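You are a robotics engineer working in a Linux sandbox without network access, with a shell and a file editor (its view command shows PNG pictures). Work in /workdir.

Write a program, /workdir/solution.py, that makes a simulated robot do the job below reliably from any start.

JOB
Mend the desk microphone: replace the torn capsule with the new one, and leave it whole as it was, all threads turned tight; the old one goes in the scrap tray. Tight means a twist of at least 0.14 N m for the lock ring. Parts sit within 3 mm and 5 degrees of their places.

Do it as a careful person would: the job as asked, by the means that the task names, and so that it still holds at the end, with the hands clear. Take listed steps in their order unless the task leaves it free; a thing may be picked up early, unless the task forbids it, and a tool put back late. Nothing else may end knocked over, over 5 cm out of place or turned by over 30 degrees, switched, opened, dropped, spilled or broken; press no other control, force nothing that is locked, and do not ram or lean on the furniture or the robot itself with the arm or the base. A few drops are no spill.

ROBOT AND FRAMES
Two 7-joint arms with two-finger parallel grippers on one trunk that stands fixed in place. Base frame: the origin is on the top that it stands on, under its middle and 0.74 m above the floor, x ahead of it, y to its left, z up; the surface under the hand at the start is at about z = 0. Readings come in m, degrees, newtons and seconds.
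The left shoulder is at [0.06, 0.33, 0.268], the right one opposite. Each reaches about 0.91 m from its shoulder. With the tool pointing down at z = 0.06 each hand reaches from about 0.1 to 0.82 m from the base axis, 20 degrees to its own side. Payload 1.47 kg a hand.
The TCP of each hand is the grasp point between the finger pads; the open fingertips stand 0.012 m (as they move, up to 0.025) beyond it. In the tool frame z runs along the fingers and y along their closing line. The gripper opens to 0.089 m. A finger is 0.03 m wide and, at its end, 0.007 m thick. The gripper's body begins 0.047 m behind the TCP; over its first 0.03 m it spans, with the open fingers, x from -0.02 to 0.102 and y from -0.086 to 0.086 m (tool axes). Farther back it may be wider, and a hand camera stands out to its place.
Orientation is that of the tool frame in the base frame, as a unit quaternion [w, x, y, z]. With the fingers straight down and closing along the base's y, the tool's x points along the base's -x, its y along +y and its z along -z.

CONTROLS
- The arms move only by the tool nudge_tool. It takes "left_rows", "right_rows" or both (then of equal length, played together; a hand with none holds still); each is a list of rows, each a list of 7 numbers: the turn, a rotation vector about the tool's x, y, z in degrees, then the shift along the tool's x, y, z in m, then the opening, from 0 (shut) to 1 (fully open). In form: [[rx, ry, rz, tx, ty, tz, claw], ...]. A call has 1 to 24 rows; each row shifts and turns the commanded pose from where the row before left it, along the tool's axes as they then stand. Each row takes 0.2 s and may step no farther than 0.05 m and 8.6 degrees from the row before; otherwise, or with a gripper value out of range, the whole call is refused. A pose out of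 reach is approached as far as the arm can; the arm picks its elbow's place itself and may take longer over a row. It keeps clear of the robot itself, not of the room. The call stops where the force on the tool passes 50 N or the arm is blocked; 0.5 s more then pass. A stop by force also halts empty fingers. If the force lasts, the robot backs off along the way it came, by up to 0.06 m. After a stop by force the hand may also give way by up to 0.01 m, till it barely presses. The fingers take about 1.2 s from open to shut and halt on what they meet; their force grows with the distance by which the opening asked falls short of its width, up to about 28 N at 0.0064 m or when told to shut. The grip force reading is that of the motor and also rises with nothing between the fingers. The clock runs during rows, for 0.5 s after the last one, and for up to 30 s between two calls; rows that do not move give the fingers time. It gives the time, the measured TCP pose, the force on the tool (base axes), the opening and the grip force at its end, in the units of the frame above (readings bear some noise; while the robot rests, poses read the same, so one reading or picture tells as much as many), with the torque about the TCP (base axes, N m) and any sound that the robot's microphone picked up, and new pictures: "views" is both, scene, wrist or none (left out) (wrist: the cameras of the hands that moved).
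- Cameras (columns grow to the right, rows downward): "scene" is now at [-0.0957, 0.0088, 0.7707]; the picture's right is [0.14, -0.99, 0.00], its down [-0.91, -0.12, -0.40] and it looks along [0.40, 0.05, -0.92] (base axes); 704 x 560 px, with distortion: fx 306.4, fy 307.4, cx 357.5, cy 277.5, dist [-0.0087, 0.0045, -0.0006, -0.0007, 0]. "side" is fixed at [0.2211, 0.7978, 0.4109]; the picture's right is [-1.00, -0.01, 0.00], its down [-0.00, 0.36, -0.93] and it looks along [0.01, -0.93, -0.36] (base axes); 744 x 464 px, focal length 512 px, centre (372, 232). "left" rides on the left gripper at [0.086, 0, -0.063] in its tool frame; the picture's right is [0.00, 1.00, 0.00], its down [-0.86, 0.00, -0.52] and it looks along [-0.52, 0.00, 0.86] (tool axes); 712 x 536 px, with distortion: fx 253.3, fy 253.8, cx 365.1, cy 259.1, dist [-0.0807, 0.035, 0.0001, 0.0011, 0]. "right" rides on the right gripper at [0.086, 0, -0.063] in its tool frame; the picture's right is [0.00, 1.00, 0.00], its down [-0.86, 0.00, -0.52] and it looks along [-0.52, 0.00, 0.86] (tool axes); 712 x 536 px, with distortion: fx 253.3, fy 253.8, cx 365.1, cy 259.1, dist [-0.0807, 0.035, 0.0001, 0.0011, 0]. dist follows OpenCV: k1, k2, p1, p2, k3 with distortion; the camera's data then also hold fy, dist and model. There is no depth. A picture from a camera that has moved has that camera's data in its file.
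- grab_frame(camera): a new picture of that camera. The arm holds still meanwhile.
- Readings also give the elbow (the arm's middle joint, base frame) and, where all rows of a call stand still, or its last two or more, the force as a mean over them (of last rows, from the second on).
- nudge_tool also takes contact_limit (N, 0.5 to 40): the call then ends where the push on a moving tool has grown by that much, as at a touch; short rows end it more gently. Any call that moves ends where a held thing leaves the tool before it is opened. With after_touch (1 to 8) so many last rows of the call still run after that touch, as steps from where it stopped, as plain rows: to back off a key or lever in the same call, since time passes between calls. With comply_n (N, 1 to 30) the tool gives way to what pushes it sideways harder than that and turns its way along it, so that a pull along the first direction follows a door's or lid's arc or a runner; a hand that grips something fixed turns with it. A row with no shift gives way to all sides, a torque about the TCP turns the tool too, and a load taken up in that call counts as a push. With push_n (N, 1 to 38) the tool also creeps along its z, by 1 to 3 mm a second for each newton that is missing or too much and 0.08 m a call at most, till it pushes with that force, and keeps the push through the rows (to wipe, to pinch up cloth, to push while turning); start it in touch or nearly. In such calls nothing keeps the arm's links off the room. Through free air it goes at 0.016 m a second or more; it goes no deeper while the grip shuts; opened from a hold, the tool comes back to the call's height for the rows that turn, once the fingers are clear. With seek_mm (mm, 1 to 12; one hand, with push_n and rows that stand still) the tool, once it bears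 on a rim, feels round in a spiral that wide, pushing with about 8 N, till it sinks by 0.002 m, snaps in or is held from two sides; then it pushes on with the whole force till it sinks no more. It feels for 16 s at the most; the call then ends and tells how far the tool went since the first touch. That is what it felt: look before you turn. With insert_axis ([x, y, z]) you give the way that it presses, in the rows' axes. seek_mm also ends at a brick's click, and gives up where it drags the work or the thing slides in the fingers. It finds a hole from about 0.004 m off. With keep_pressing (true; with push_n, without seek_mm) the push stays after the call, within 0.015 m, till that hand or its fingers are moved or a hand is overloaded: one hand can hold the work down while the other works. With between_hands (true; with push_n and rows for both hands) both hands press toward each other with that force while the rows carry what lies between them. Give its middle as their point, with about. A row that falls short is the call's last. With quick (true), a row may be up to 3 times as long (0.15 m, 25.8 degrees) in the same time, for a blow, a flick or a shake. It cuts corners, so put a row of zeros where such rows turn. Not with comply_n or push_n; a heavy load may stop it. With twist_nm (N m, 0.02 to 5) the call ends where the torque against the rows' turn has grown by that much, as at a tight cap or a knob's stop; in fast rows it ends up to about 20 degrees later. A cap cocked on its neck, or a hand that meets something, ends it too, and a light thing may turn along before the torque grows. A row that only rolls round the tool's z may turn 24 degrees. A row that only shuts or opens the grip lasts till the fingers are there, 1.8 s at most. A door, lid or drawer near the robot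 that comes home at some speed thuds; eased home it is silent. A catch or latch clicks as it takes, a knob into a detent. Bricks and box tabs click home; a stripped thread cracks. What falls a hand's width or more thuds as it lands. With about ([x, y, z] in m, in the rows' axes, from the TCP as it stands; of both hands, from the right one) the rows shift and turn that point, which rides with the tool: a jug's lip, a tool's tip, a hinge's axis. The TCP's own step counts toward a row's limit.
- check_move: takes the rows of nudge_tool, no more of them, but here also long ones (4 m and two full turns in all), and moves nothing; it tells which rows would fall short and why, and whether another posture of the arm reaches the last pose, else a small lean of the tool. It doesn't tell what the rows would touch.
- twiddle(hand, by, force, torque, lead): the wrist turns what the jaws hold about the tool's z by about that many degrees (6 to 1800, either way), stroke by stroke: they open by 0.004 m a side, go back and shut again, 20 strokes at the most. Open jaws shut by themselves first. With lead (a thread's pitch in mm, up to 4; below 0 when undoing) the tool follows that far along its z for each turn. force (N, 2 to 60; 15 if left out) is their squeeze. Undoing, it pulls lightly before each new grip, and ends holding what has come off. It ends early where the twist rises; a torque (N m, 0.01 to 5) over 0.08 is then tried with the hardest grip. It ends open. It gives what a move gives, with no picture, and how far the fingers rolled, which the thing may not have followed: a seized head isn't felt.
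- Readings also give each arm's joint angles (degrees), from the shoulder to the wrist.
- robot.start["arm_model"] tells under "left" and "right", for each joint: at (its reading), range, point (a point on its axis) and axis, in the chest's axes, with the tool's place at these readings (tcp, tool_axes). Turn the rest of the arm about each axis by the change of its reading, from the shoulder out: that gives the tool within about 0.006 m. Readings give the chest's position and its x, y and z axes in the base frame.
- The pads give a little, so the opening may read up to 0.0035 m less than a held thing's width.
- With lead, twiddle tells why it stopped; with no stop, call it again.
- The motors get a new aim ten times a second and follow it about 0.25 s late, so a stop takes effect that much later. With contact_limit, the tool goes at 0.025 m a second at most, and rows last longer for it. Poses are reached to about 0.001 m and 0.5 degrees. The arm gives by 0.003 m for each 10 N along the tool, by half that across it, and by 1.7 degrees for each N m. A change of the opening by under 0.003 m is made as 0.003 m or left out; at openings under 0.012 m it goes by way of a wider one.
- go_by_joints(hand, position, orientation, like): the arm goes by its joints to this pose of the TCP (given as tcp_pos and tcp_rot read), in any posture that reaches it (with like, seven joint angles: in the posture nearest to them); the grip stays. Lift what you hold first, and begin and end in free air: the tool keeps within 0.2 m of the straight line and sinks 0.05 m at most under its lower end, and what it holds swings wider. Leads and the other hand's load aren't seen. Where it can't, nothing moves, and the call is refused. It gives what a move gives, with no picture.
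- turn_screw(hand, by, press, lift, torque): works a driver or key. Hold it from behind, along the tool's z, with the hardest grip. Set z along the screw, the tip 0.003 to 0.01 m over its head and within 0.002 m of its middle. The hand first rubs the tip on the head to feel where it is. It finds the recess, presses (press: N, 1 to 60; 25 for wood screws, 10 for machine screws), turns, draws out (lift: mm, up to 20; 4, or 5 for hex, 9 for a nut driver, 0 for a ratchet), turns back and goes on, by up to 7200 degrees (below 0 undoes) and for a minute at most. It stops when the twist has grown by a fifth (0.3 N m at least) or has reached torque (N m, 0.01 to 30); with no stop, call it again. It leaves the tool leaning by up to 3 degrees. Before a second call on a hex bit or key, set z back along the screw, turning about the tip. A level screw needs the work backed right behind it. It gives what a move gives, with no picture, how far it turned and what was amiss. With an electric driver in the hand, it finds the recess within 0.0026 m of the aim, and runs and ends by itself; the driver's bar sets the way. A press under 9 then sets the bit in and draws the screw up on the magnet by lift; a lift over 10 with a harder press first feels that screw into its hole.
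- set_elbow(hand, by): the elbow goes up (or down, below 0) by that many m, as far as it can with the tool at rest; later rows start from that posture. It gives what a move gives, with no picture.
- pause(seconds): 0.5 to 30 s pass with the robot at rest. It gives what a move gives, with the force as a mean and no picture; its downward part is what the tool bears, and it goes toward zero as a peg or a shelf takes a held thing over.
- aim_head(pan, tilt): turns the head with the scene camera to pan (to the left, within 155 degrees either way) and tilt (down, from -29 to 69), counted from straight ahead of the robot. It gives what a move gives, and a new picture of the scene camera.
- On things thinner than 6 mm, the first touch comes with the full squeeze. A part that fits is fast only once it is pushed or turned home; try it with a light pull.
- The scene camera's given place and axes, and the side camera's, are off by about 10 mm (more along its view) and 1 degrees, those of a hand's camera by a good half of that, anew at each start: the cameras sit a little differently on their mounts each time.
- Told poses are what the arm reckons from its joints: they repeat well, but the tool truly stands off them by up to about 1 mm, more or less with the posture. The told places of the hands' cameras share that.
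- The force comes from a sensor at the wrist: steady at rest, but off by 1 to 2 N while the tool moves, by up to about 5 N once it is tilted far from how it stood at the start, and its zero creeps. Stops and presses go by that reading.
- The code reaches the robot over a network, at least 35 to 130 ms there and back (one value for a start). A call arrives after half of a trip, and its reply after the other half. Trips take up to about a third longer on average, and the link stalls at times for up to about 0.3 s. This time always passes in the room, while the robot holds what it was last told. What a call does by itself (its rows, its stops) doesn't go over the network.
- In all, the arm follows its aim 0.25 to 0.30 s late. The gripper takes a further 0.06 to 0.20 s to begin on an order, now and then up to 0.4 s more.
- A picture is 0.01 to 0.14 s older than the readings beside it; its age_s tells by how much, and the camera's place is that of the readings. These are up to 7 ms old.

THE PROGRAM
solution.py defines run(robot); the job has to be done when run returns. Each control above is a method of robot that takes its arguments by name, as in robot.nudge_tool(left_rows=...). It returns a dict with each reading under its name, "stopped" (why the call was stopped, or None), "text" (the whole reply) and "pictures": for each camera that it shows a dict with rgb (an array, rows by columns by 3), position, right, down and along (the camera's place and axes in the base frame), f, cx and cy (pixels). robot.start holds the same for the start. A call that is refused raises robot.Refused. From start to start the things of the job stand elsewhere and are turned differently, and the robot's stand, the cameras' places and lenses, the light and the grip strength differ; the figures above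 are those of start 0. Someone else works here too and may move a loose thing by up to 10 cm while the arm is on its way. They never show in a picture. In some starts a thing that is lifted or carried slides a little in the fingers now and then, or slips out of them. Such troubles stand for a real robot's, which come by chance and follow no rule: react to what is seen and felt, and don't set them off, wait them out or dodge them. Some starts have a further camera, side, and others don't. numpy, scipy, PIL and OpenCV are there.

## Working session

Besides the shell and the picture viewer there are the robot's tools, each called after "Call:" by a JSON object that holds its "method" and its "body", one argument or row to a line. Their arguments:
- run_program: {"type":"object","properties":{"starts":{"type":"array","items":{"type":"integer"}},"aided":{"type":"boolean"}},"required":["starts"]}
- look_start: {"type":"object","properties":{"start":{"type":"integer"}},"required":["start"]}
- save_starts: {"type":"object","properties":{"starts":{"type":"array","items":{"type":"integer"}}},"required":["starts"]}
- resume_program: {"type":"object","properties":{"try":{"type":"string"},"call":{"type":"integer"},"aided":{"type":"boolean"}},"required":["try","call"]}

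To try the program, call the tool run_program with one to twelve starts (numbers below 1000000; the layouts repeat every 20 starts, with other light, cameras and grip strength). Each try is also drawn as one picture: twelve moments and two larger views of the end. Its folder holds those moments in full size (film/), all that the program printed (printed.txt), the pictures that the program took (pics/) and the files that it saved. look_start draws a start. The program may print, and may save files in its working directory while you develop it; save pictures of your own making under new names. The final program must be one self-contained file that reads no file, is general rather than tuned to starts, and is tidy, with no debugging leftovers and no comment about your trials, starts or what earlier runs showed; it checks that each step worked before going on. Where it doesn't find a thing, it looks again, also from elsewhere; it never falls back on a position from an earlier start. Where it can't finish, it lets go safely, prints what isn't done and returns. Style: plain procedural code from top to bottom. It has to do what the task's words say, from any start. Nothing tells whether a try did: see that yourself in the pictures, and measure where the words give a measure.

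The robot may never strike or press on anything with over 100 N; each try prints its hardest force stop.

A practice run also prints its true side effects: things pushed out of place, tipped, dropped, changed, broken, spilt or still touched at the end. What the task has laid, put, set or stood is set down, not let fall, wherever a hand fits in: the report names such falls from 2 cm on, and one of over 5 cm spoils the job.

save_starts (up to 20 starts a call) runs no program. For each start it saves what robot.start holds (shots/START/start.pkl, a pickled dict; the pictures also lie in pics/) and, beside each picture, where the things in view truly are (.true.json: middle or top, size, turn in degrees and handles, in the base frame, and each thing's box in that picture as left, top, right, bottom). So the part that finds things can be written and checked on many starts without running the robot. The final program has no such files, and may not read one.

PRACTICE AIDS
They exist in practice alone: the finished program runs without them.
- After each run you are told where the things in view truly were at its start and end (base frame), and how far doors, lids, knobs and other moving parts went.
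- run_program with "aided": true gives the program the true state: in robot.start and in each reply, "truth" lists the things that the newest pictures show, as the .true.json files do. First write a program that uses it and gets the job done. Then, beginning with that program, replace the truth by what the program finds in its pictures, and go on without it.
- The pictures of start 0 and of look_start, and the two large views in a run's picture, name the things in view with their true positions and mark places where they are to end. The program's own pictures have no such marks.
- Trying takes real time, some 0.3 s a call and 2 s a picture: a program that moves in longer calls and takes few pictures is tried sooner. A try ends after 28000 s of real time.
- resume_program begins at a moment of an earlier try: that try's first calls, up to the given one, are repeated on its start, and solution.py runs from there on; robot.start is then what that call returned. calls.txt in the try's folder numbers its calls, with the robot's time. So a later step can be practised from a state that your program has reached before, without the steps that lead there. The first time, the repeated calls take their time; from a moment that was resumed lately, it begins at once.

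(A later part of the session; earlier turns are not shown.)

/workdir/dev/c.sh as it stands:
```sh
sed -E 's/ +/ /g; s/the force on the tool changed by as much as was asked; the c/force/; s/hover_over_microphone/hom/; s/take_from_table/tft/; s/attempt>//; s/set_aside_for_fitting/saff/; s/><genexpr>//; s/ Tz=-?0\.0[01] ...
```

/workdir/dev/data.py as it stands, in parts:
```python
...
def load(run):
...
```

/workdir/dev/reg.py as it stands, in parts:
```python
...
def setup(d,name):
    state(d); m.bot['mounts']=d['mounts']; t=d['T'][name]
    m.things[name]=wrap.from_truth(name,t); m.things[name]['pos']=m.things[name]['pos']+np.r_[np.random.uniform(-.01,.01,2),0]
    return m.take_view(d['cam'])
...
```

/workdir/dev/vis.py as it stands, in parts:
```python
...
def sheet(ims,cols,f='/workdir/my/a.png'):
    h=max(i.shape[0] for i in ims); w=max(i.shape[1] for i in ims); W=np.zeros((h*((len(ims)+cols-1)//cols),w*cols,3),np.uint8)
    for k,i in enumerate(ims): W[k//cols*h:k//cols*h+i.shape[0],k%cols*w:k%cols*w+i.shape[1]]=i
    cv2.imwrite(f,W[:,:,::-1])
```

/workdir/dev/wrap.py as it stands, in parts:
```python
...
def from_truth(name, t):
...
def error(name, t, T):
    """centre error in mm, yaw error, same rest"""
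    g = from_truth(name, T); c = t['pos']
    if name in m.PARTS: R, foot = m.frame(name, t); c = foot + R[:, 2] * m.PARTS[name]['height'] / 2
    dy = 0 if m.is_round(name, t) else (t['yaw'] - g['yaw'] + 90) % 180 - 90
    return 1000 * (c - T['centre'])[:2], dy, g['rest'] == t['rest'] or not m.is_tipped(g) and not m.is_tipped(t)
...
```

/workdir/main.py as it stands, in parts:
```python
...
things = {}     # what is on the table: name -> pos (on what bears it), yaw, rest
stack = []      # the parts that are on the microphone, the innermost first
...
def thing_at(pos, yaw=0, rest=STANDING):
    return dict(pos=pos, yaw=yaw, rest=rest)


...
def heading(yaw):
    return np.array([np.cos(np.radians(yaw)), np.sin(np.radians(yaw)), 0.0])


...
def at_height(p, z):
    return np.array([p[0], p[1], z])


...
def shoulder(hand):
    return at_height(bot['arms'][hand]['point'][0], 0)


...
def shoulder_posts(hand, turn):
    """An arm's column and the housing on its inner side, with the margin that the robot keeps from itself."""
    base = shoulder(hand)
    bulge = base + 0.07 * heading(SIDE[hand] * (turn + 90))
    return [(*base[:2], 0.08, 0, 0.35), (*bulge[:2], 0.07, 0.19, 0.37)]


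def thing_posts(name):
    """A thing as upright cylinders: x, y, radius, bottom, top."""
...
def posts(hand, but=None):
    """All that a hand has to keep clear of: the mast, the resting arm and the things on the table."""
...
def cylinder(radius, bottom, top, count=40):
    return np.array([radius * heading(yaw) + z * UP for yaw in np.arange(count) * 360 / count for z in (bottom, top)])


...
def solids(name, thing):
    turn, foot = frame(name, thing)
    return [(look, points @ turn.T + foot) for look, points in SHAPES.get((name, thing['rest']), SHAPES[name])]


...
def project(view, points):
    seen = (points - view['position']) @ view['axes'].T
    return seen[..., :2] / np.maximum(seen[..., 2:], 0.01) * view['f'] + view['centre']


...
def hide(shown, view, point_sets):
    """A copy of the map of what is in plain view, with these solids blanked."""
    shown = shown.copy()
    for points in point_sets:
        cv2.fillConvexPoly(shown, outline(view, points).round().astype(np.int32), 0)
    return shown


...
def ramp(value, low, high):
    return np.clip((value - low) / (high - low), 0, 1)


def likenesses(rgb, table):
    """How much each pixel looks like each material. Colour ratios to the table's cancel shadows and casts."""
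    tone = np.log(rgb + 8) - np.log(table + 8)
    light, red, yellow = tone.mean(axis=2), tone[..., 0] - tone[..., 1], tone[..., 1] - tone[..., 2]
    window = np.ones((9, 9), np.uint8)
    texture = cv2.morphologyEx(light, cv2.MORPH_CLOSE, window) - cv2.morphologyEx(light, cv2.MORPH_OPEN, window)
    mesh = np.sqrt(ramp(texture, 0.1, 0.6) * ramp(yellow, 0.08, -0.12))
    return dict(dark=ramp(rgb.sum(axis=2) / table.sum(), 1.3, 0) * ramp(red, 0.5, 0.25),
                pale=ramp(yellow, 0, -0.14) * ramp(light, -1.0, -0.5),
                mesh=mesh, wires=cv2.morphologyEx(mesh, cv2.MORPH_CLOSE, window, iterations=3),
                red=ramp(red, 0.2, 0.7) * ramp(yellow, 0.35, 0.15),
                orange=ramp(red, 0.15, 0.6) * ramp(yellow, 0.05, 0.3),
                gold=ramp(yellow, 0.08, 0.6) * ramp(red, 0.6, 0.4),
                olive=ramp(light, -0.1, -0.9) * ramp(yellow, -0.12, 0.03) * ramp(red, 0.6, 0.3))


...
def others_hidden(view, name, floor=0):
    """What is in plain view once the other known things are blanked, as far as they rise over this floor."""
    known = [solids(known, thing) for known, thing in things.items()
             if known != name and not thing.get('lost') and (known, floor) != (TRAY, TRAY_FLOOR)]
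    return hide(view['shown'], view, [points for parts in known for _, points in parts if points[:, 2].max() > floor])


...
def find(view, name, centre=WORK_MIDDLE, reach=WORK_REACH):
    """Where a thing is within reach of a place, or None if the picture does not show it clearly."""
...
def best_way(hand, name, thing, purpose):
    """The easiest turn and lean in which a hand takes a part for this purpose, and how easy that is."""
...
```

Call:
{"method": "run_program", "body": {
  "starts": [132,133,134,135,136,137,138,139,140,141,142,143],
  "aided": true
}}

```text
start 132: the program ran to its end; ended at 764 s after 450 calls; force stops 1, the hardest at 50 N; side effects: none; picture: runs/039_start132/film.png
truly, at the start (base frame, m): microphone body middle [0.052, 0.168, 0.053], turned -72.0 degrees; mesh grille middle [0.052, 0.168, 0.119], turned -72.0 degrees; new capsule middle [0.274, 0.077, 0.007], turned -116.0 degrees; lock ring middle [0.052, 0.168, 0.085], turned -72.0 degrees; scrap tray top [0.283, 0.194, 0.003], turned 67.0 degrees; microphone leaflet middle [0.501, 0.093, 0.133], turned -94.0 degrees; scrap tray middle [0.283, 0.194, 0.013], turned 67.0 degrees; silica gel box middle [0.295, 0.77, 0.03], turned -99.0 degrees
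truly, at the end (base frame, m): microphone body middle [0.052, 0.166, 0.053], turned -76.0 degrees; mesh grille middle [0.051, 0.166, 0.119], turned -50.0 degrees; new capsule middle [0.052, 0.166, 0.117], turned -75.0 degrees; lock ring middle [0.052, 0.166, 0.085], turned -162.0 degrees; torn capsule middle [0.282, 0.193, 0.023], turned 67.0 degrees; scrap tray top [0.283, 0.195, 0.003], turned 67.0 degrees
The microphone is mended.
END calls 450 clock 764 cpu 23

start 133: the program ran to its end; ended at 744 s after 458 calls; force stops 0; side effects: none; picture: runs/039_start133/film.png
truly, at the start (base frame, m): microphone body middle [0.165, -0.071, 0.053], turned -100.0 degrees; mesh grille middle [0.165, -0.071, 0.119], turned -100.0 degrees; new capsule middle [0.289, -0.315, 0.007], turned -130.0 degrees; lock ring middle [0.165, -0.071, 0.085], turned -100.0 degrees; scrap tray top [0.275, 0.18, 0.003], turned -90.0 degrees; microphone leaflet middle [0.537, -0.161, 0.133], turned -78.0 degrees; lint free wipes box middle [0.345, -0.68, 0.03], turned -81.0 degrees; scrap tray middle [0.275, 0.18, 0.013], turned -90.0 degrees
truly, at the end (base frame, m): microphone body middle [0.165, -0.072, 0.053], turned -99.0 degrees; mesh grille middle [0.165, -0.072, 0.119], turned 128.0 degrees; new capsule middle [0.165, -0.072, 0.117], turned 82.0 degrees; lock ring middle [0.165, -0.072, 0.085], turned -64.0 degrees; torn capsule middle [0.277, 0.18, 0.023], turned -113.0 degrees; scrap tray top [0.275, 0.181, 0.003], turned -90.0 degrees
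The microphone is mended.
END calls 458 clock 744 cpu 32

start 134: the program ran to its end; ended at 534 s after 309 calls; force stops 0; side effects: none; picture: runs/039_start134/film.png
truly, at the start (base frame, m): microphone body middle [0.142, 0.117, 0.053], turned -60.0 degrees; mesh grille middle [0.142, 0.117, 0.119], turned -60.0 degrees; new capsule middle [0.381, -0.06, 0.007], turned 1.0 degrees; lock ring middle [0.142, 0.117, 0.085], turned -60.0 degrees; scrap tray top [0.225, 0.38, 0.003], turned -90.0 degrees; microphone leaflet middle [0.448, 0.246, 0.133], turned -108.0 degrees; silica gel box middle [0.295, 0.72, 0.03], turned -99.0 degrees; scrap tray middle [0.225, 0.38, 0.013], turned -90.0 degrees
truly, at the end (base frame, m): microphone body middle [0.143, 0.114, 0.053], turned -64.0 degrees; mesh grille middle [0.143, 0.113, 0.119], turned 61.0 degrees; new capsule middle [0.143, 0.114, 0.117], turned 117.0 degrees; lock ring middle [0.143, 0.114, 0.085], turned -170.0 degrees; torn capsule middle [0.226, 0.377, 0.023], turned -103.0 degrees; scrap tray top [0.226, 0.384, 0.003], turned -90.0 degrees
The microphone is mended.
END calls 309 clock 534 cpu 21

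start 135: the program ran to its end; ended at 963 s after 531 calls; force stops 0; side effects: none; picture: runs/039_start135/film.png
truly, at the start (base frame, m): microphone body middle [0.241, -0.019, 0.053], turned -143.0 degrees; mesh grille middle [0.241, -0.019, 0.119], turned -143.0 degrees; new capsule middle [0.12, -0.21, 0.007], turned -144.0 degrees; lock ring middle [0.241, -0.019, 0.085], turned -143.0 degrees; scrap tray top [0.225, 0.23, 0.003], turned -90.0 degrees; microphone leaflet middle [0.506, 0.084, 0.133], turned -90.0 degrees; scrap tray middle [0.225, 0.23, 0.013], turned -90.0 degrees
truly, at the end (base frame, m): microphone body middle [0.24, -0.025, 0.053], turned -143.0 degrees; mesh grille middle [0.239, -0.025, 0.119], turned -139.0 degrees; new capsule middle [0.24, -0.025, 0.117], turned -143.0 degrees; lock ring middle [0.24, -0.025, 0.085], turned 101.0 degrees; torn capsule middle [0.229, 0.236, 0.011], turned 150.0 degrees; scrap tray top [0.226, 0.232, 0.003], turned -90.0 degrees
The microphone is mended.
END calls 531 clock 963 cpu 75

start 136: the program ran to its end; ended at 470 s after 299 calls; force stops 0; side effects: cm capsule torn was dropped, not set down; picture: runs/039_start136/film.png
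truly, at the start (base frame, m): microphone body middle [0.211, -0.118, 0.053], turned -13.0 degrees; mesh grille middle [0.211, -0.118, 0.119], turned -13.0 degrees; new capsule middle [0.253, -0.245, 0.007], turned -19.0 degrees; lock ring middle [0.211, -0.118, 0.085], turned -13.0 degrees; scrap tray top [0.225, 0.23, 0.003], turned -90.0 degrees; microphone leaflet middle [0.469, 0.056, 0.133], turned -83.0 degrees; lint free wipes box middle [0.295, -0.63, 0.03], turned -81.0 degrees
truly, at the end (base frame, m): microphone body middle [0.209, -0.119, 0.053], turned -10.0 degrees; pop screen middle [0.11, -0.03, 0.025], turned -32.0 degrees; mesh grille middle [0.2, 0.029, 0.033], turned 2.0 degrees; new capsule middle [0.288, 0.029, 0.019], turned 118.0 degrees; lock ring middle [0.32, -0.21, 0.008], turned 179.0 degrees; torn capsule middle [0.317, 0.211, 0.013], turned 79.0 degrees; scrap tray top [0.225, 0.23, 0.003], turned -90.0 degrees
MISSEEN torn capsule err 38.3 -423.5 yaw -12.0  score 0.26 truth [0.317, 0.211, 0.013] tilt 80
END calls 299 clock 470 cpu 42

start 137: the program ran to its end; ended at 538 s after 332 calls; force stops 0; side effects: none; picture: runs/039_start137/film.png
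truly, at the start (base frame, m): microphone body middle [0.316, -0.034, 0.053], turned -40.0 degrees; mesh grille middle [0.316, -0.034, 0.119], turned -40.0 degrees; new capsule middle [0.17, 0.085, 0.007], turned 118.0 degrees; lock ring middle [0.316, -0.034, 0.085], turned -40.0 degrees; scrap tray top [0.275, 0.23, 0.003], turned -90.0 degrees; scrap tray middle [0.275, 0.23, 0.013], turned -90.0 degrees; microphone leaflet middle [0.61, 0.028, 0.133], turned -90.0 degrees
truly, at the end (base frame, m): microphone body middle [0.316, -0.034, 0.053], turned -40.0 degrees; mesh grille middle [0.316, -0.034, 0.119], turned 1.0 degrees; new capsule middle [0.316, -0.034, 0.117], turned 139.0 degrees; lock ring middle [0.316, -0.034, 0.085], turned -161.0 degrees; torn capsule middle [0.277, 0.23, 0.023], turned 69.0 degrees; scrap tray top [0.275, 0.231, 0.003], turned -90.0 degrees
The microphone is mended.
END calls 332 clock 538 cpu 22

start 138: the program ran to its end; ended at 299 s after 190 calls; force stops 0; side effects: cm capsule torn was dropped, not set down; picture: runs/039_start138/film.png
truly, at the start (base frame, m): microphone body middle [0.264, 0.057, 0.053], turned -118.0 degrees; mesh grille middle [0.264, 0.057, 0.119], turned -118.0 degrees; new capsule middle [0.294, -0.155, 0.007], turned -155.0 degrees; lock ring middle [0.264, 0.057, 0.085], turned -118.0 degrees; scrap tray top [0.225, 0.33, 0.003], turned -90.0 degrees; microphone leaflet middle [0.496, 0.124, 0.133], turned -92.0 degrees; scrap tray middle [0.225, 0.33, 0.013], turned -90.0 degrees
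truly, at the end (base frame, m): microphone body middle [0.266, 0.054, 0.053], turned -121.0 degrees; pop screen middle [0.141, 0.122, 0.025], turned -98.0 degrees; mesh grille middle [0.201, -0.059, 0.033], turned -163.0 degrees; new capsule middle [0.294, -0.155, 0.007], turned -155.0 degrees; lock ring middle [0.321, 0.179, 0.008], turned 11.0 degrees; torn capsule middle [0.215, 0.25, 0.013], turned -107.0 degrees; scrap tray top [0.225, 0.332, 0.003], turned -91.0 degrees
MISSEEN torn capsule err 63.5 84.9 yaw 14.7 on edge score 0.35 truth [0.215, 0.25, 0.013] tilt 80
END calls 190 clock 299 cpu 34

start 139: the program ran to its end; ended at 394 s after 247 calls; force stops 0; side effects: cm capsule torn was dropped, not set down; picture: runs/039_start139/film.png
truly, at the start (base frame, m): microphone body middle [0.333, -0.053, 0.053], turned -79.0 degrees; mesh grille middle [0.333, -0.053, 0.119], turned -79.0 degrees; new capsule middle [0.078, -0.129, 0.007], turned -89.0 degrees; lock ring middle [0.333, -0.053, 0.085], turned -79.0 degrees; scrap tray top [0.225, 0.13, 0.003], turned -90.0 degrees; microphone leaflet middle [0.553, -0.093, 0.133], turned -93.0 degrees; scrap tray middle [0.225, 0.13, 0.013], turned -90.0 degrees
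truly, at the end (base frame, m): microphone body middle [0.33, -0.054, 0.053], turned -77.0 degrees; pop screen middle [0.35, 0.089, 0.025], turned -69.0 degrees; mesh grille middle [0.38, -0.18, 0.033], turned -99.0 degrees; new capsule middle [0.412, 0.148, 0.019], turned -76.0 degrees; lock ring middle [0.2, -0.031, 0.008], turned -28.0 degrees; torn capsule middle [0.421, -0.059, 0.013], turned 58.0 degrees; scrap tray top [0.225, 0.13, 0.003], turned -90.0 degrees
MISSEEN torn capsule err -57.7 132.0 yaw -40.9  score 0.25 truth [0.421, -0.059, 0.013] tilt 80
END calls 247 clock 394 cpu 36

start 140: the program ran to its end; ended at 649 s after 382 calls; force stops 0; side effects: none; picture: runs/039_start140/film.png
truly, at the start (base frame, m): microphone body middle [0.206, 0.066, 0.053], turned -37.0 degrees; mesh grille middle [0.206, 0.066, 0.119], turned -37.0 degrees; new capsule middle [0.264, -0.273, 0.007], turned -11.0 degrees; lock ring middle [0.206, 0.066, 0.085], turned -37.0 degrees; scrap tray top [0.225, 0.28, 0.003], turned -90.0 degrees; microphone leaflet middle [0.447, 0.067, 0.133], turned -82.0 degrees; scrap tray middle [0.225, 0.28, 0.013], turned -90.0 degrees
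truly, at the end (base frame, m): microphone body middle [0.206, 0.063, 0.053], turned -40.0 degrees; mesh grille middle [0.205, 0.063, 0.119], turned -34.0 degrees; new capsule middle [0.206, 0.063, 0.117], turned 143.0 degrees; lock ring middle [0.206, 0.063, 0.085], turned -4.0 degrees; torn capsule middle [0.212, 0.268, 0.017], turned 44.0 degrees; scrap tray top [0.225, 0.28, 0.003], turned -90.0 degrees
The microphone is mended.
END calls 382 clock 649 cpu 42

start 141: the program ran to its end; ended at 662 s after 382 calls; force stops 0; side effects: none; picture: runs/039_start141/film.png
truly, at the start (base frame, m): microphone body middle [0.241, 0.013, 0.053], turned -142.0 degrees; mesh grille middle [0.241, 0.013, 0.119], turned -142.0 degrees; new capsule middle [0.179, -0.162, 0.007], turned -166.0 degrees; lock ring middle [0.241, 0.013, 0.085], turned -142.0 degrees; scrap tray top [0.225, 0.28, 0.003], turned -90.0 degrees; microphone leaflet middle [0.449, 0.048, 0.133], turned -89.0 degrees; scrap tray middle [0.225, 0.28, 0.013], turned -90.0 degrees
truly, at the end (base frame, m): microphone body middle [0.238, 0.011, 0.053], turned -139.0 degrees; mesh grille middle [0.238, 0.011, 0.119], turned 143.0 degrees; new capsule middle [0.238, 0.011, 0.117], turned -139.0 degrees; lock ring middle [0.238, 0.011, 0.085], turned -100.0 degrees; torn capsule middle [0.226, 0.281, 0.023], turned -105.0 degrees; scrap tray top [0.226, 0.283, 0.003], turned -90.0 degrees
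The microphone is mended.
END calls 382 clock 662 cpu 30

start 142: the program ran to its end; ended at 570 s after 332 calls; force stops 0; side effects: none; picture: runs/039_start142/film.png
truly, at the start (base frame, m): microphone body middle [0.182, -0.002, 0.053], turned -118.0 degrees; mesh grille middle [0.182, -0.002, 0.119], turned -118.0 degrees; new capsule middle [0.234, -0.296, 0.007], turned 43.0 degrees; lock ring middle [0.182, -0.002, 0.085], turned -118.0 degrees; scrap tray top [0.275, 0.23, 0.003], turned -90.0 degrees; microphone leaflet middle [0.55, 0.061, 0.133], turned -93.0 degrees; scrap tray middle [0.275, 0.23, 0.013], turned -90.0 degrees
truly, at the end (base frame, m): microphone body middle [0.182, -0.004, 0.053], turned -119.0 degrees; mesh grille middle [0.182, -0.004, 0.119], turned 119.0 degrees; new capsule middle [0.182, -0.004, 0.117], turned 60.0 degrees; lock ring middle [0.182, -0.004, 0.085], turned -83.0 degrees; torn capsule middle [0.277, 0.229, 0.023], turned -111.0 degrees; scrap tray top [0.275, 0.231, 0.003], turned -90.0 degrees
The microphone is mended.
END calls 332 clock 570 cpu 24

start 143: the program ran to its end; ended at 512 s after 302 calls; force stops 0; side effects: none; picture: runs/039_start143/film.png
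truly, at the start (base frame, m): microphone body middle [0.167, -0.06, 0.053], turned -146.0 degrees; mesh grille middle [0.167, -0.06, 0.119], turned -146.0 degrees; new capsule middle [0.195, -0.207, 0.007], turned -33.0 degrees; lock ring middle [0.167, -0.06, 0.085], turned -146.0 degrees; scrap tray top [0.225, 0.33, 0.003], turned -90.0 degrees; microphone leaflet middle [0.449, 0.037, 0.133], turned -89.0 degrees; lint free wipes box middle [0.295, -0.53, 0.03], turned -81.0 degrees; scrap tray middle [0.225, 0.33, 0.013], turned -90.0 degrees
truly, at the end (base frame, m): microphone body middle [0.166, -0.06, 0.053], turned -148.0 degrees; mesh grille middle [0.165, -0.06, 0.119], turned -145.0 degrees; new capsule middle [0.166, -0.06, 0.117], turned 32.0 degrees; lock ring middle [0.166, -0.06, 0.085], turned -109.0 degrees; torn capsule middle [0.226, 0.331, 0.023], turned -104.0 degrees; scrap tray top [0.225, 0.331, 0.003], turned -90.0 degrees
The microphone is mended.
END calls 302 clock 512 cpu 23
```

```bash
cd /workdir; for s in 136 138 139; do echo == $s; grep -v '^[0-9]' runs/039_start$s/log.txt | grep -v HELD | tail -12 | cut -c1-150; done; echo; grep -B3 -A3 'passed\|50 N\|blocked' runs/039_start132/log.txt | bash dev/c.sh 170 | head -20
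```

```text
== 136
MISSEEN torn capsule err 123.7 -370.7 yaw -56.7  score 0.22 truth [0.317, 0.211, 0.013] tilt 80
Could not put the torn capsule in the scrap tray yet: the right hand cannot get at the torn capsule.
MISSEEN torn capsule err 35.8 -428.6 yaw -22.1  score 0.25 truth [0.317, 0.211, 0.013] tilt 80
    SEEN torn capsule (array([ 0.4683, -0.1642,  0.    ]), 186, 'on edge', 0.21) truth None
Could not put the torn capsule in the scrap tray yet: the right hand cannot get at the torn capsule.
MISSEEN torn capsule err 36.6 -430.3 yaw -15.6  score 0.25 truth [0.317, 0.211, 0.013] tilt 80
    SEEN torn capsule (array([ 0.4667, -0.1643,  0.    ]), 186, 'on edge', 0.2) truth None
Could not put the torn capsule in the scrap tray yet: the right hand cannot get at the torn capsule.
Not done: put the torn capsule in the scrap tray; fit the new capsule; put the pop screen back; put the grille back; screw the lock ring tight.
MISSEEN torn capsule err 38.3 -423.5 yaw -12.0  score 0.26 truth [0.317, 0.211, 0.013] tilt 80
    SEEN torn capsule (array([ 0.4719, -0.1635,  0.    ]), 186, 'on edge', 0.22) truth None
END calls 299 clock 470 cpu 42
== 138
MISSEEN torn capsule err 63.9 95.1 yaw 17.2 on edge score 0.38 truth [0.215, 0.25, 0.013] tilt 80
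Could not put the torn capsule in the scrap tray yet: the right hand cannot get at the torn capsule.
MISSEEN torn capsule err 1.3 1.0 yaw -3.5  score 0.41 truth [0.215, 0.25, 0.013] tilt 80
MISSEEN torn capsule err 63.7 89.6 yaw 17.2 on edge score 0.38 truth [0.215, 0.25, 0.013] tilt 80
Could not put the torn capsule in the scrap tray yet: the right hand cannot get at the torn capsule.
    SEEN torn capsule err 0.5 0.2 yaw -2.9 on edge score 0.40 truth [0.215, 0.25, 0.013] tilt 80
MISSEEN torn capsule err 64.0 82.0 yaw 15.4 on edge score 0.35 truth [0.215, 0.25, 0.013] tilt 80
Could not put the torn capsule in the scrap tray yet: the right hand cannot get at the torn capsule.
Not done: put the torn capsule in the scrap tray; fit the new capsule; put the pop screen back; put the grille back; screw the lock ring tight.
MISSEEN torn capsule err 0.6 -0.1 yaw -3.8  score 0.38 truth [0.215, 0.25, 0.013] tilt 80
MISSEEN torn capsule err 63.5 84.9 yaw 14.7 on edge score 0.35 truth [0.215, 0.25, 0.013] tilt 80
END calls 190 clock 299 cpu 34
== 139
    SEEN torn capsule err 3.3 3.5 yaw -0.7 on edge score 0.26 truth [0.421, -0.059, 0.013] tilt 80
Could not put the torn capsule in the scrap tray yet: the right hand cannot get at the torn capsule.
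MISSEEN torn capsule err -56.6 134.1 yaw -27.5  score 0.24 truth [0.421, -0.059, 0.013] tilt 80
    SEEN torn capsule err 0.1 1.5 yaw -0.5 on edge score 0.32 truth [0.421, -0.059, 0.013] tilt 80
Could not put the torn capsule in the scrap tray yet: the right hand cannot get at the torn capsule.
MISSEEN torn capsule err -57.3 132.1 yaw -38.4  score 0.26 truth [0.421, -0.059, 0.013] tilt 80
    SEEN torn capsule err 0.2 1.7 yaw 0.7 on edge score 0.35 truth [0.421, -0.059, 0.013] tilt 80
Could not put the torn capsule in the scrap tray yet: the right hand cannot get at the torn capsule.
Not done: put the torn capsule in the scrap tray; fit the new capsule; put the pop screen back; put the grille back; screw the lock ring tight.
MISSEEN torn capsule err -57.7 132.0 yaw -40.9  score 0.25 truth [0.421, -0.059, 0.013] tilt 80
    SEEN torn capsule err 0.2 1.5 yaw -0.9 on edge score 0.35 truth [0.421, -0.059, 0.013] tilt 80
END calls 247 clock 394 cpu 36
```

```bash
cd /workdir && cat > /tmp/tv.py <<'EOF'
import sys; sys.path.insert(0,'/workdir/dev'); from reg import *
name=m.TORN; ims=[]
def crop(d,view,c,s,look=None):
    p=d['pic']; K=np.array([[p['f'],0,p['cx']],[0,p['fy'],p['cy']],[0,0,1]]); im=cv2.undistort(p['rgb'],K,np.array(p['dist']))
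    if look: im=cv2.cvtColor((255*view[look]).astype(np.uint8),cv2.COLOR_GRAY2RGB)
    c=m.project(view,np.array(c)); o=np.clip((c-s/2).astype(int),0,np.array(im.shape[1::-1])-s)
    return cv2.resize(im[o[1]:o[1]+s,o[0]:o[0]+s],(300,300),interpolation=cv2.INTER_CUBIC)
if __name__=='__main__':
  for run in ('039_start136','039_start138','039_start139','039_start135','039_start140','039_start133'):
    C=[d for d in data.load('runs/'+run) if d['cam'] in d['mounts'] and name in d['T'] and d['T'][name]['centre'][2]<.05 and not d['held'] and d['reply'][d['cam']+'_tcp_pos'][2]<.25]
    d=min(C[:6],key=lambda d:np.linalg.norm((np.array(d['reply'][d['cam']+'_tcp_pos'])-d['T'][name]['centre'])[:2]))
    view=setup(d,name); print(d['file'],d['T'][name]['centre'],d['T'][name]['tilt'])
    ims+=[crop(d,view,d['T'][name]['centre'],170,l) for l in (None,'olive')]
  sheet(ims,4)
EOF
python3 /tmp/tv.py
```

```text
runs/039_start136/pics/260_right.png [0.317, 0.211, 0.013] 80
runs/039_start138/pics/138_right.png [0.215, 0.25, 0.013] 80
runs/039_start139/pics/242_right.png [0.421, -0.059, 0.013] 80
runs/039_start135/pics/308_right.png [-0.071, 0.13, 0.007] 92
runs/039_start140/pics/214_right.png [0.301, 0.134, 0.013] 80
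runs/039_start133/pics/224_right.png [0.277, 0.18, 0.023] 0
```

View /workdir/my/a.png

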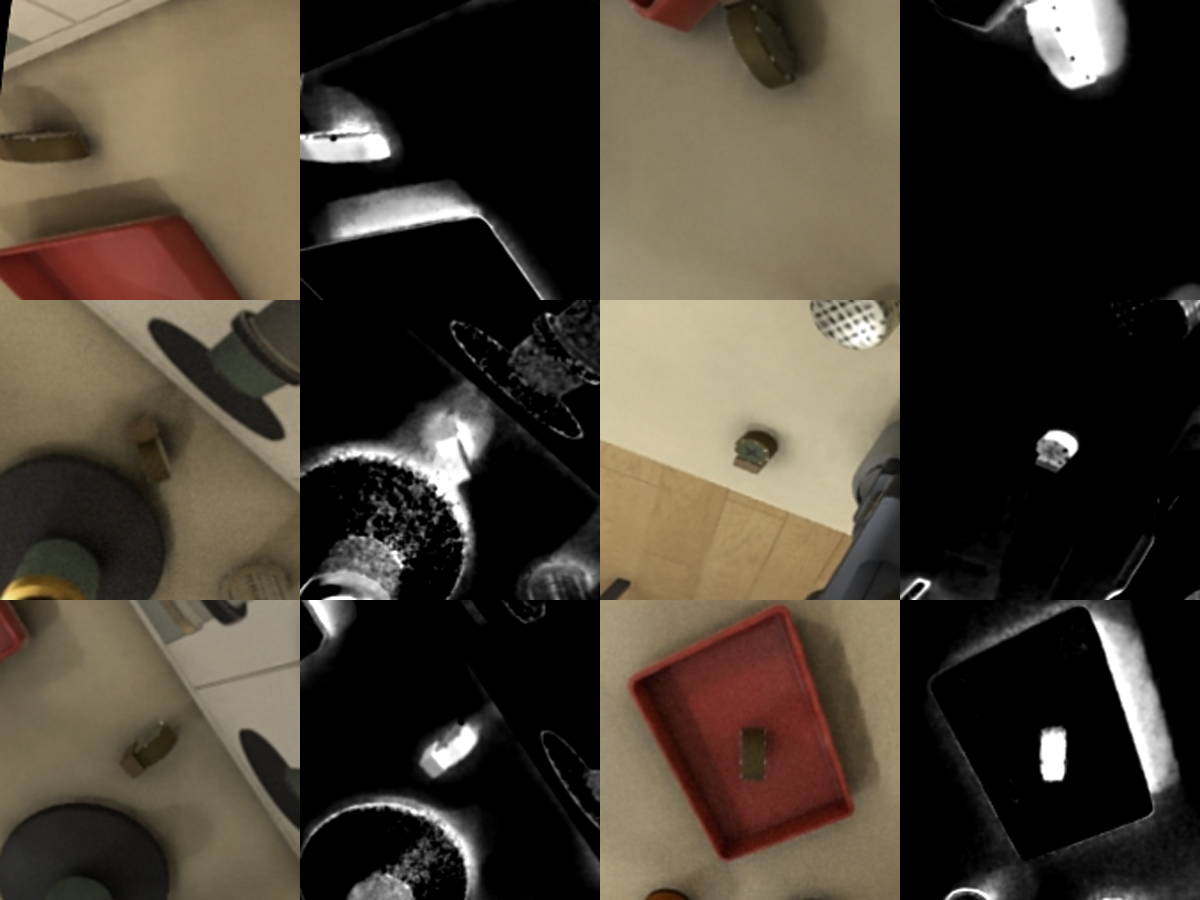

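```bash
cd /workdir && cat > /tmp/ts.py <<'EOF'
import sys; sys.path.insert(0,'/workdir/dev'); from reg import *
name=m.TORN
L0=m.likenesses
def L(rgb,table):
    o=L0(rgb,table); tone=np.log(rgb+8)-np.log(table+8)
    o['feat']=np.dstack([tone.mean(2),tone[...,0]-tone[...,1],tone[...,1]-tone[...,2]]); return o
m.likenesses=L
def job(run):
    C=[d for d in data.load(run) if d['cam'] in d['mounts'] and name in d['T'] and d['T'][name]['centre'][2]<.05 and not d['held']]
    C.sort(key=lambda d:np.linalg.norm((np.array(d['reply'][d['cam']+'_tcp_pos'])-d['T'][name]['centre'])))
    out=[]
    for d in C[:1]+C[len(C)//3:len(C)//3+1]:
        view=setup(d,name); t=wrap.from_truth(name,d['T'][name]); T=d['T'][name]
        if T['centre'][2]>.021 or .009<T['centre'][2]<.012 or .016<T['centre'][2]<.018: t['pos'][2]=.003
        disc=m.solids(name,t)[0][1]; mask=1-m.hide(np.ones_like(view['shown']),view,[disc]); mask=cv2.erode(mask,np.ones((5,5)))*view['shown']>0
        if mask.sum()<10: continue
        m.things[name]=t
        tab=(1-m.hide(np.ones_like(view['shown']),view,[m.box((.08,.42),(-.3,.4),(0,))]))*cv2.erode(m.others_hidden(view,None),np.ones((7,7)))>0
        f=view['feat']; sh=tab&(f[...,0]<-.3)
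        q=lambda a:' '.join('%5.2f'%v for v in a)
        out.append('%s t%2.0f z%.3f cap %s | %s | %s'%(run[5:8]+run[-3:],T['tilt'],T['centre'][2],*[q(np.percentile(f[mask][:,i],(20,50,80))) for i in range(3)])+('  sh %s'%q(np.r_[np.percentile(f[sh][:,0],10),np.median(f[sh],0)]) if sh.sum()>50 else ''))
    return out
with Pool(2) as P: print('\n'.join(l for o in P.map(job,sorted(glob.glob('runs/039*'))+['runs/036_start58','runs/036_start66','runs/036_start68'],1) for l in o))
EOF
python3 /tmp/ts.py
```

```text
039133 t 0 z0.023 cap -1.48 -1.33 -1.21 |  0.12  0.24  0.40 |  0.21  0.26  0.30  sh -0.51 -0.36  0.03  0.05
039134 t 0 z0.023 cap -1.70 -1.43 -0.81 |  0.06  0.32  0.49 |  0.16  0.21  0.31  sh -0.73 -0.51  0.06  0.05
039134 t 0 z0.023 cap -1.01 -0.95 -0.92 |  0.07  0.10  0.25 |  0.12  0.22  0.26  sh -0.65 -0.43  0.02  0.02
039135 t92 z0.011 cap -1.08 -0.77 -0.72 | -0.14 -0.05  0.11 |  0.03  0.07  0.13  sh -0.73 -0.53  0.04  0.04
039137 t 0 z0.023 cap -1.41 -1.19 -1.09 |  0.07  0.12  0.39 |  0.21  0.24  0.27  sh -0.95 -0.38  0.02 -0.02
039137 t 0 z0.023 cap -1.26 -1.09 -1.03 |  0.06  0.09  0.21 |  0.20  0.24  0.27  sh -0.82 -0.47  0.02  0.01
039138 t80 z0.013 cap -1.16 -0.91 -0.75 |  0.07  0.10  0.12 |  0.12  0.21  0.27  sh -0.97 -0.61  0.04  0.02
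039138 t80 z0.013 cap -1.15 -0.82 -0.71 |  0.07  0.09  0.12 |  0.07  0.13  0.25  sh -1.00 -0.60  0.04  0.02
039139 t80 z0.013 cap -1.11 -1.02 -0.95 |  0.08  0.09  0.10 |  0.25  0.28  0.32  sh -0.77 -0.45  0.01  0.02
039139 t80 z0.013 cap -1.04 -0.88 -0.82 |  0.06  0.08  0.10 |  0.23  0.27  0.31  sh -2.58 -0.44  0.01  0.02
039140 t80 z0.013 cap -0.94 -0.82 -0.70 |  0.07  0.09  0.13 |  0.17  0.22  0.27  sh -0.67 -0.47  0.02  0.03
039140 t80 z0.013 cap -0.96 -0.83 -0.52 |  0.05  0.07  0.08 |  0.03  0.21  0.26  sh -0.85 -0.47  0.01  0.04
039141 t 0 z0.023 cap -1.46 -1.23 -1.09 |  0.09  0.18  0.39 |  0.19  0.28  0.31  sh -0.46 -0.35  0.02 -0.01
039142 t 0 z0.023 cap -1.52 -0.90 -0.74 |  0.04  0.09  0.51 |  0.09  0.18  0.23  sh -0.77 -0.49  0.01  0.01
039142 t 0 z0.023 cap -1.03 -0.89 -0.75 |  0.04  0.11  0.21 |  0.06  0.18  0.27  sh -0.80 -0.50  0.03  0.03
039143 t 0 z0.023 cap -1.11 -1.05 -0.99 |  0.08  0.11  0.18 |  0.24  0.26  0.27  sh -0.79 -0.47  0.04  0.04
039143 t 0 z0.023 cap -1.11 -1.04 -0.98 |  0.09  0.11  0.18 |  0.23  0.26  0.27  sh -0.78 -0.48  0.04  0.04
036t58 t92 z0.007 cap -1.07 -0.94 -0.90 | -0.15 -0.10  0.04 |  0.03  0.07  0.17  sh -0.74 -0.40  0.01  0.01
036t58 t92 z0.011 cap -1.02 -0.93 -0.85 | -0.11 -0.09 -0.01 |  0.02  0.06  0.10  sh -0.84 -0.44  0.04  0.05
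036t66 t83 z0.021 cap -1.28 -1.06 -0.99 | -0.06  0.00  0.06 |  0.10  0.14  0.20  sh -0.67 -0.43  0.01  0.02
036t66 t83 z0.021 cap -1.28 -1.06 -0.99 | -0.06  0.00  0.06 |  0.10  0.14  0.20  sh -0.67 -0.43  0.01  0.02
036t68 t 0 z0.019 cap -0.92 -0.82 -0.70 |  0.05  0.07  0.08 |  0.19  0.24  0.26  sh -1.25 -0.43  0.01  0.00
036t68 t 0 z0.019 cap -0.94 -0.85 -0.73 |  0.06  0.07  0.08 |  0.23  0.24  0.26  sh -1.28 -0.43  0.01  0.00
```

```bash
cd /workdir && python3 - <<'EOF'
s=open('main.py').read()
a="olive=ramp(light, -0.1, -0.9) * ramp(yellow, -0.12, 0.03) * ramp(red, 0.6, 0.3))"
assert a in s
s=s.replace(a,"olive=ramp(light, -0.3, -0.8) * ramp(yellow + np.abs(red), 0.06, 0.2) * ramp(red, 0.6, 0.3))")
open('main.py','w').write(s)
EOF
python3 /tmp/tv.py >/dev/null
```

```text
(no output)
```

View /workdir/my/a.png

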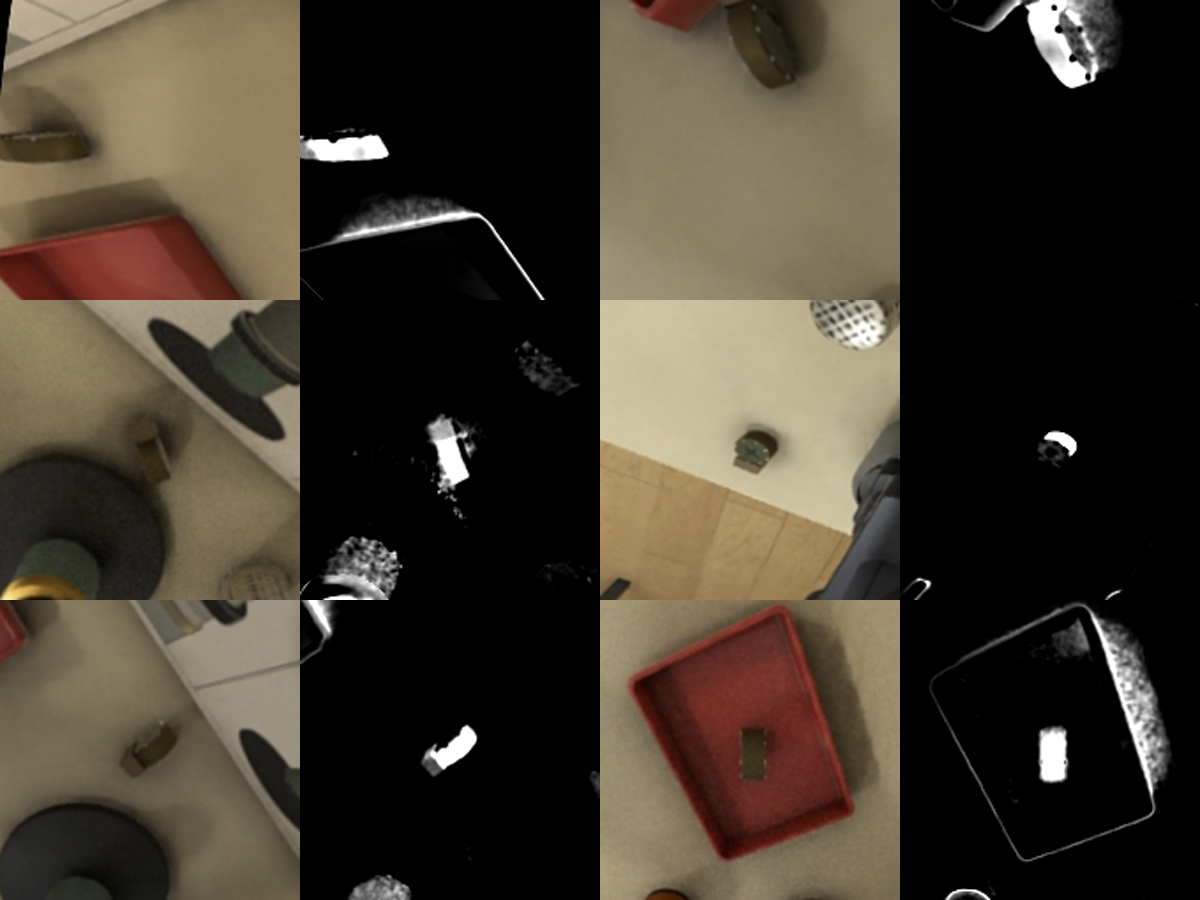

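```bash
cd /workdir && cat > /tmp/te.py <<'EOF'
import sys; sys.path.insert(0,'/workdir/dev'); from reg import *
name=m.TORN; ramp=m.ramp
L0=m.likenesses
def L(rgb,table):
    o=L0(rgb,table); tone=np.log(rgb+8)-np.log(table+8); light,red,yellow=tone.mean(2),tone[...,0]-tone[...,1],tone[...,1]-tone[...,2]
    old=ramp(light,-.1,-.9)*ramp(yellow,-.12,.03)*ramp(red,.6,.3); col=np.maximum(ramp(yellow,.08,.2),ramp(red,0,-.06))
    o['v']=[old,old*(.35+.65*col),old*(.15+.85*col),ramp(light,-.4,-.9)*ramp(yellow,-.08,.02)*ramp(red,.6,.3)*(.4+.6*col)]; return o
m.likenesses=L; m.CLEAR_ENOUGH[name]=0.01
def job(run):
    C=[d for d in data.load(run) if d['cam'] in d['mounts'] and name in d['T'] and d['T'][name]['centre'][2]<.05 and not d['held'] and np.linalg.norm((np.array(d['reply'][d['cam']+'_tcp_pos'])-d['T'][name]['centre'])[:2])<.1 and m.TORN in d['things']]
    out=[]
    for d in C[::max(1,len(C)//4)][:4]:
        view=setup(d,name); T=d['T'][name]; row=[]
        blank=m.hide(view['shown'],view,[m.at_height(T['centre'],0)+m.cylinder(.03,0,.04)])
        for v in view['v']:
            view['olive']=v; t=m.find(view,name,m.things[name]['pos'],.03); f=m.find(dict(view,shown=blank),name,m.things[name]['pos'],.2); e,dy,same=wrap.error(name,t,T)
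            row.append('%.2f/%.2f e%2.0f y%3.0f%s'%(t['score'],f['score'] if f else 0,np.linalg.norm(e),dy,' ' if same else '!'))
        out.append('%s z%.2f t%2.0f z%.3f '%(run[5:8]+run[-3:],d['reply'][d['cam']+'_tcp_pos'][2],T['tilt'],T['centre'][2])+'| '.join(row))
    return out
with Pool(2) as P: print('\n'.join(l for o in P.map(job,['runs/039_start%d'%i for i in (133,135,136,138,139,140)]+['runs/036_start58','runs/036_start66','runs/036_start68','runs/036_start62'],1) for l in o))
EOF
time python3 /tmp/te.py
```

```text
039133 z0.21 t 0 z0.023 0.63/0.20 e 1 y -6 | 0.62/0.08 e 1 y -4 | 0.62/0.06 e 1 y -4 | 0.64/0.19 e 1 y -4 
039133 z0.21 t 0 z0.023 0.64/0.38 e 2 y -6 | 0.60/0.07 e 2 y -4 | 0.58/0.08 e 2 y -4 | 0.61/0.19 e 2 y -4 
039135 z0.22 t92 z0.007 0.47/0.15 e 1 y  1 | 0.43/0.05 e 1 y  2 | 0.42/0.02 e 2 y -3 | 0.47/0.07 e 1 y  1 
039135 z0.21 t92 z0.011 0.49/0.15 e 2 y  4 | 0.28/0.12 e 5 y 49!| 0.28/0.09 e 5 y 49!| 0.26/0.13 e 6 y 48!
039135 z0.21 t92 z0.011 0.48/0.31 e 2 y  4 | 0.28/0.12 e 5 y 48!| 0.29/0.07 e10 y 17!| 0.24/0.14 e 2 y  4 
039138 z0.21 t80 z0.013 0.34/0.30 e 3 y -5!| 0.32/0.12 e 4 y-17!| 0.34/0.07 e 5 y-11 | 0.31/0.15 e 4 y-17!
039138 z0.22 t80 z0.013 0.48/0.37 e 2 y -4!| 0.43/0.14 e 3 y -6!| 0.42/0.08 e 3 y -6!| 0.42/0.17 e 3 y -6!
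039138 z0.21 t80 z0.013 0.44/0.36 e 2 y -2!| 0.47/0.13 e 3 y -7!| 0.48/0.07 e 3 y -7!| 0.44/0.16 e 5 y -5 
039138 z0.21 t80 z0.013 0.48/0.36 e 2 y -5!| 0.59/0.13 e 1 y  0!| 0.64/0.14 e 1 y  0!| 0.61/0.18 e 1 y  0!
039139 z0.21 t80 z0.013 0.22/0.17 e 3 y -2 | 0.28/0.15 e 2 y -2 | 0.32/0.13 e 2 y -2 | 0.30/0.20 e 3 y -0 
039139 z0.22 t80 z0.013 0.23/0.21 e 3 y  6!| 0.38/0.12 e 2 y -4 | 0.44/0.10 e 1 y -4 | 0.39/0.17 e 2 y -3 
039139 z0.21 t80 z0.013 0.21/0.23 e 3 y  5 | 0.36/0.14 e 2 y -5 | 0.41/0.11 e 2 y -5 | 0.38/0.17 e 5 y -3!
039139 z0.21 t80 z0.013 0.22/0.17 e 2 y  1 | 0.39/0.13 e 2 y -4 | 0.44/0.12 e 2 y -4 | 0.40/0.12 e 2 y -4 
039140 z0.22 t80 z0.013 0.38/0.22 e 2 y -1 | 0.40/0.13 e 7 y -1!| 0.42/0.12 e 7 y -0!| 0.41/0.18 e 7 y -1!
039140 z0.21 t80 z0.013 0.39/0.22 e 1 y -1 | 0.39/0.08 e 7 y -2!| 0.40/0.08 e 7 y -2!| 0.41/0.11 e 7 y -2!
039140 z0.09 t80 z0.013 0.40/0.12 e 4 y -2 | 0.44/0.04 e 1 y -0 | 0.47/0.04 e 1 y  0 | 0.45/0.10 e 1 y  0 
039140 z0.21 t80 z0.013 0.43/0.24 e 8 y  5!| 0.42/0.10 e 8 y  2!| 0.42/0.06 e 8 y  1!| 0.46/0.11 e 8 y  2!
036t58 z0.21 t92 z0.007 0.35/0.38 e 2 y  2 | 0.32/0.15 e 2 y  1 | 0.35/0.09 e10 y-46!| 0.35/0.17 e 2 y -0 
036t58 z0.09 t92 z0.007 0.34/0.17 e 2 y  3 | 0.37/0.06 e 1 y  1 | 0.40/0.02 e 2 y  1 | 0.39/0.08 e 2 y  1 
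036t58 z0.22 t92 z0.011 0.63/0.33 e 1 y  2 | 0.39/0.15 e10 y 64!| 0.36/0.03 e 9 y  5!| 0.38/0.16 e 1 y  2 
036t58 z0.22 t92 z0.011 0.60/0.18 e 1 y  4 | 0.37/0.14 e 1 y  4 | 0.35/0.10 e 8 y 38!| 0.37/0.16 e 1 y  4 
036t68 z0.10 t 0 z0.019 0.60/0.26 e 2 y -2 | 0.63/0.15 e 2 y -2 | 0.64/0.11 e 2 y -2 | 0.65/0.20 e 2 y -2 
036t68 z0.10 t 0 z0.019 0.61/0.27 e 2 y -3 | 0.64/0.14 e 3 y -1 | 0.64/0.15 e 3 y -1 | 0.64/0.20 e 3 y -1 
036t68 z0.10 t 0 z0.019 0.61/0.22 e 4 y  1 | 0.62/0.13 e 4 y  0 | 0.64/0.15 e 4 y  1 | 0.59/0.18 e 4 y -3 
036t68 z0.10 t 0 z0.019 0.56/0.23 e 1 y -3 | 0.58/0.14 e 2 y  0 | 0.58/0.12 e 2 y  0 | 0.55/0.19 e 2 y -0 
real	1m38.944s
user	3m0.214s
sys	0m0.444s
```

```bash
cd /workdir && python3 - <<'EOF'
s=open('main.py').read()
a="olive=ramp(light, -0.3, -0.8) * ramp(yellow + np.abs(red), 0.06, 0.2) * ramp(red, 0.6, 0.3))"
assert a in s
s=s.replace(a,"olive=ramp(light, -0.1, -0.9) * ramp(yellow, -0.12, 0.03) * ramp(red, 0.6, 0.3) * no_shadow)")
a="""    return dict(dark="""
s=s.replace(a,"""    no_shadow = 0.35 + 0.65 * np.maximum(ramp(yellow, 0.08, 0.2), ramp(red, 0, -0.06))
"""+a)
open('main.py','w').write(s)
EOF
cat > dev/mc.py <<'EOF'
"""How often a fallen capsule can be got at."""
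import sys; sys.path.insert(0,'/workdir/dev'); from reg import *
def job(run):
    rng=np.random.default_rng(int(run[-3:])); out=[]
    d=[pickle.load(open(f,'rb')) for f in sorted(glob.glob(run+'/meta_*.pkl'))]; d=[x for x in d if x['held'] and x['held']['name']==m.TORN][0]
    m.things.clear(); m.things.update(d['things']); m.stack[:]=d['stack']; mic=m.things[m.MIC]['pos']
    while len(out)<25:
        m.things.pop(m.TORN,None)
        pos=mic+rng.uniform(.05,.25)*m.heading(rng.uniform(0,360))
        P=np.array([p for p in m.posts('right')+m.shoulder_posts('right',0) if p[3]<.01]); gap=np.linalg.norm(P[:,:2]-pos[:2],axis=1)-P[:,2]
        near=[p for p,g in zip(P,gap) if g<(-.012 if p[2]>.075 else .008)]
        if np.linalg.norm(pos-mic)<.058: pos[2]=m.BASE_TOP; near=[]
        if near or pos[0]<-.08: continue
        t=m.things[m.TORN]=m.thing_at(pos,rng.uniform(0,360),(m.LYING,m.ON_EDGE)[rng.integers(2)])
        r=max(m.best_way(h,m.TORN,t,'shift')[1] for h in m.SIDE)
        m.things.pop(m.TORN); best=min(((np.linalg.norm(np.array(m.thing_posts(n))[:,:2]-pos[:2],axis=1)-np.array(m.thing_posts(n))[:,2]).min(),n) for n in m.things)
        rob=min(np.linalg.norm(pos-m.shoulder(h))-.06 for h in m.SIDE); mast=np.linalg.norm(pos[:2]-[-.02,0])-.05
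        out.append((r>0,min(best,(rob-.04,'arm'),(mast-.03,'mast'))[1],t['rest']==m.LYING))
    return out
with Pool(2) as P: R=[x for o in P.map(job,sorted(glob.glob('runs/038*')),1) for x in o]
print('ok',np.mean([r[0] for r in R]).round(2),'lying',np.mean([r[0] for r in R if r[2]]).round(2),{n:'%d/%d'%(sum(not r[0] for r in R if r[1]==n),sum(r[1]==n for r in R)) for n in {r[1] for r in R}})
EOF
time python3 dev/mc.py
```

```text
ok 0.62 lying 0.73 {'mesh grille': '14/32', 'arm': '13/33', 'mast': '14/35', 'scrap tray': '8/26', 'microphone leaflet': '14/26', 'microphone body': '34/90', 'new capsule': '3/17', 'pop screen': '6/14', 'lock ring': '8/27'}
real	0m11.397s
user	0m21.476s
sys	0m0.135s
```

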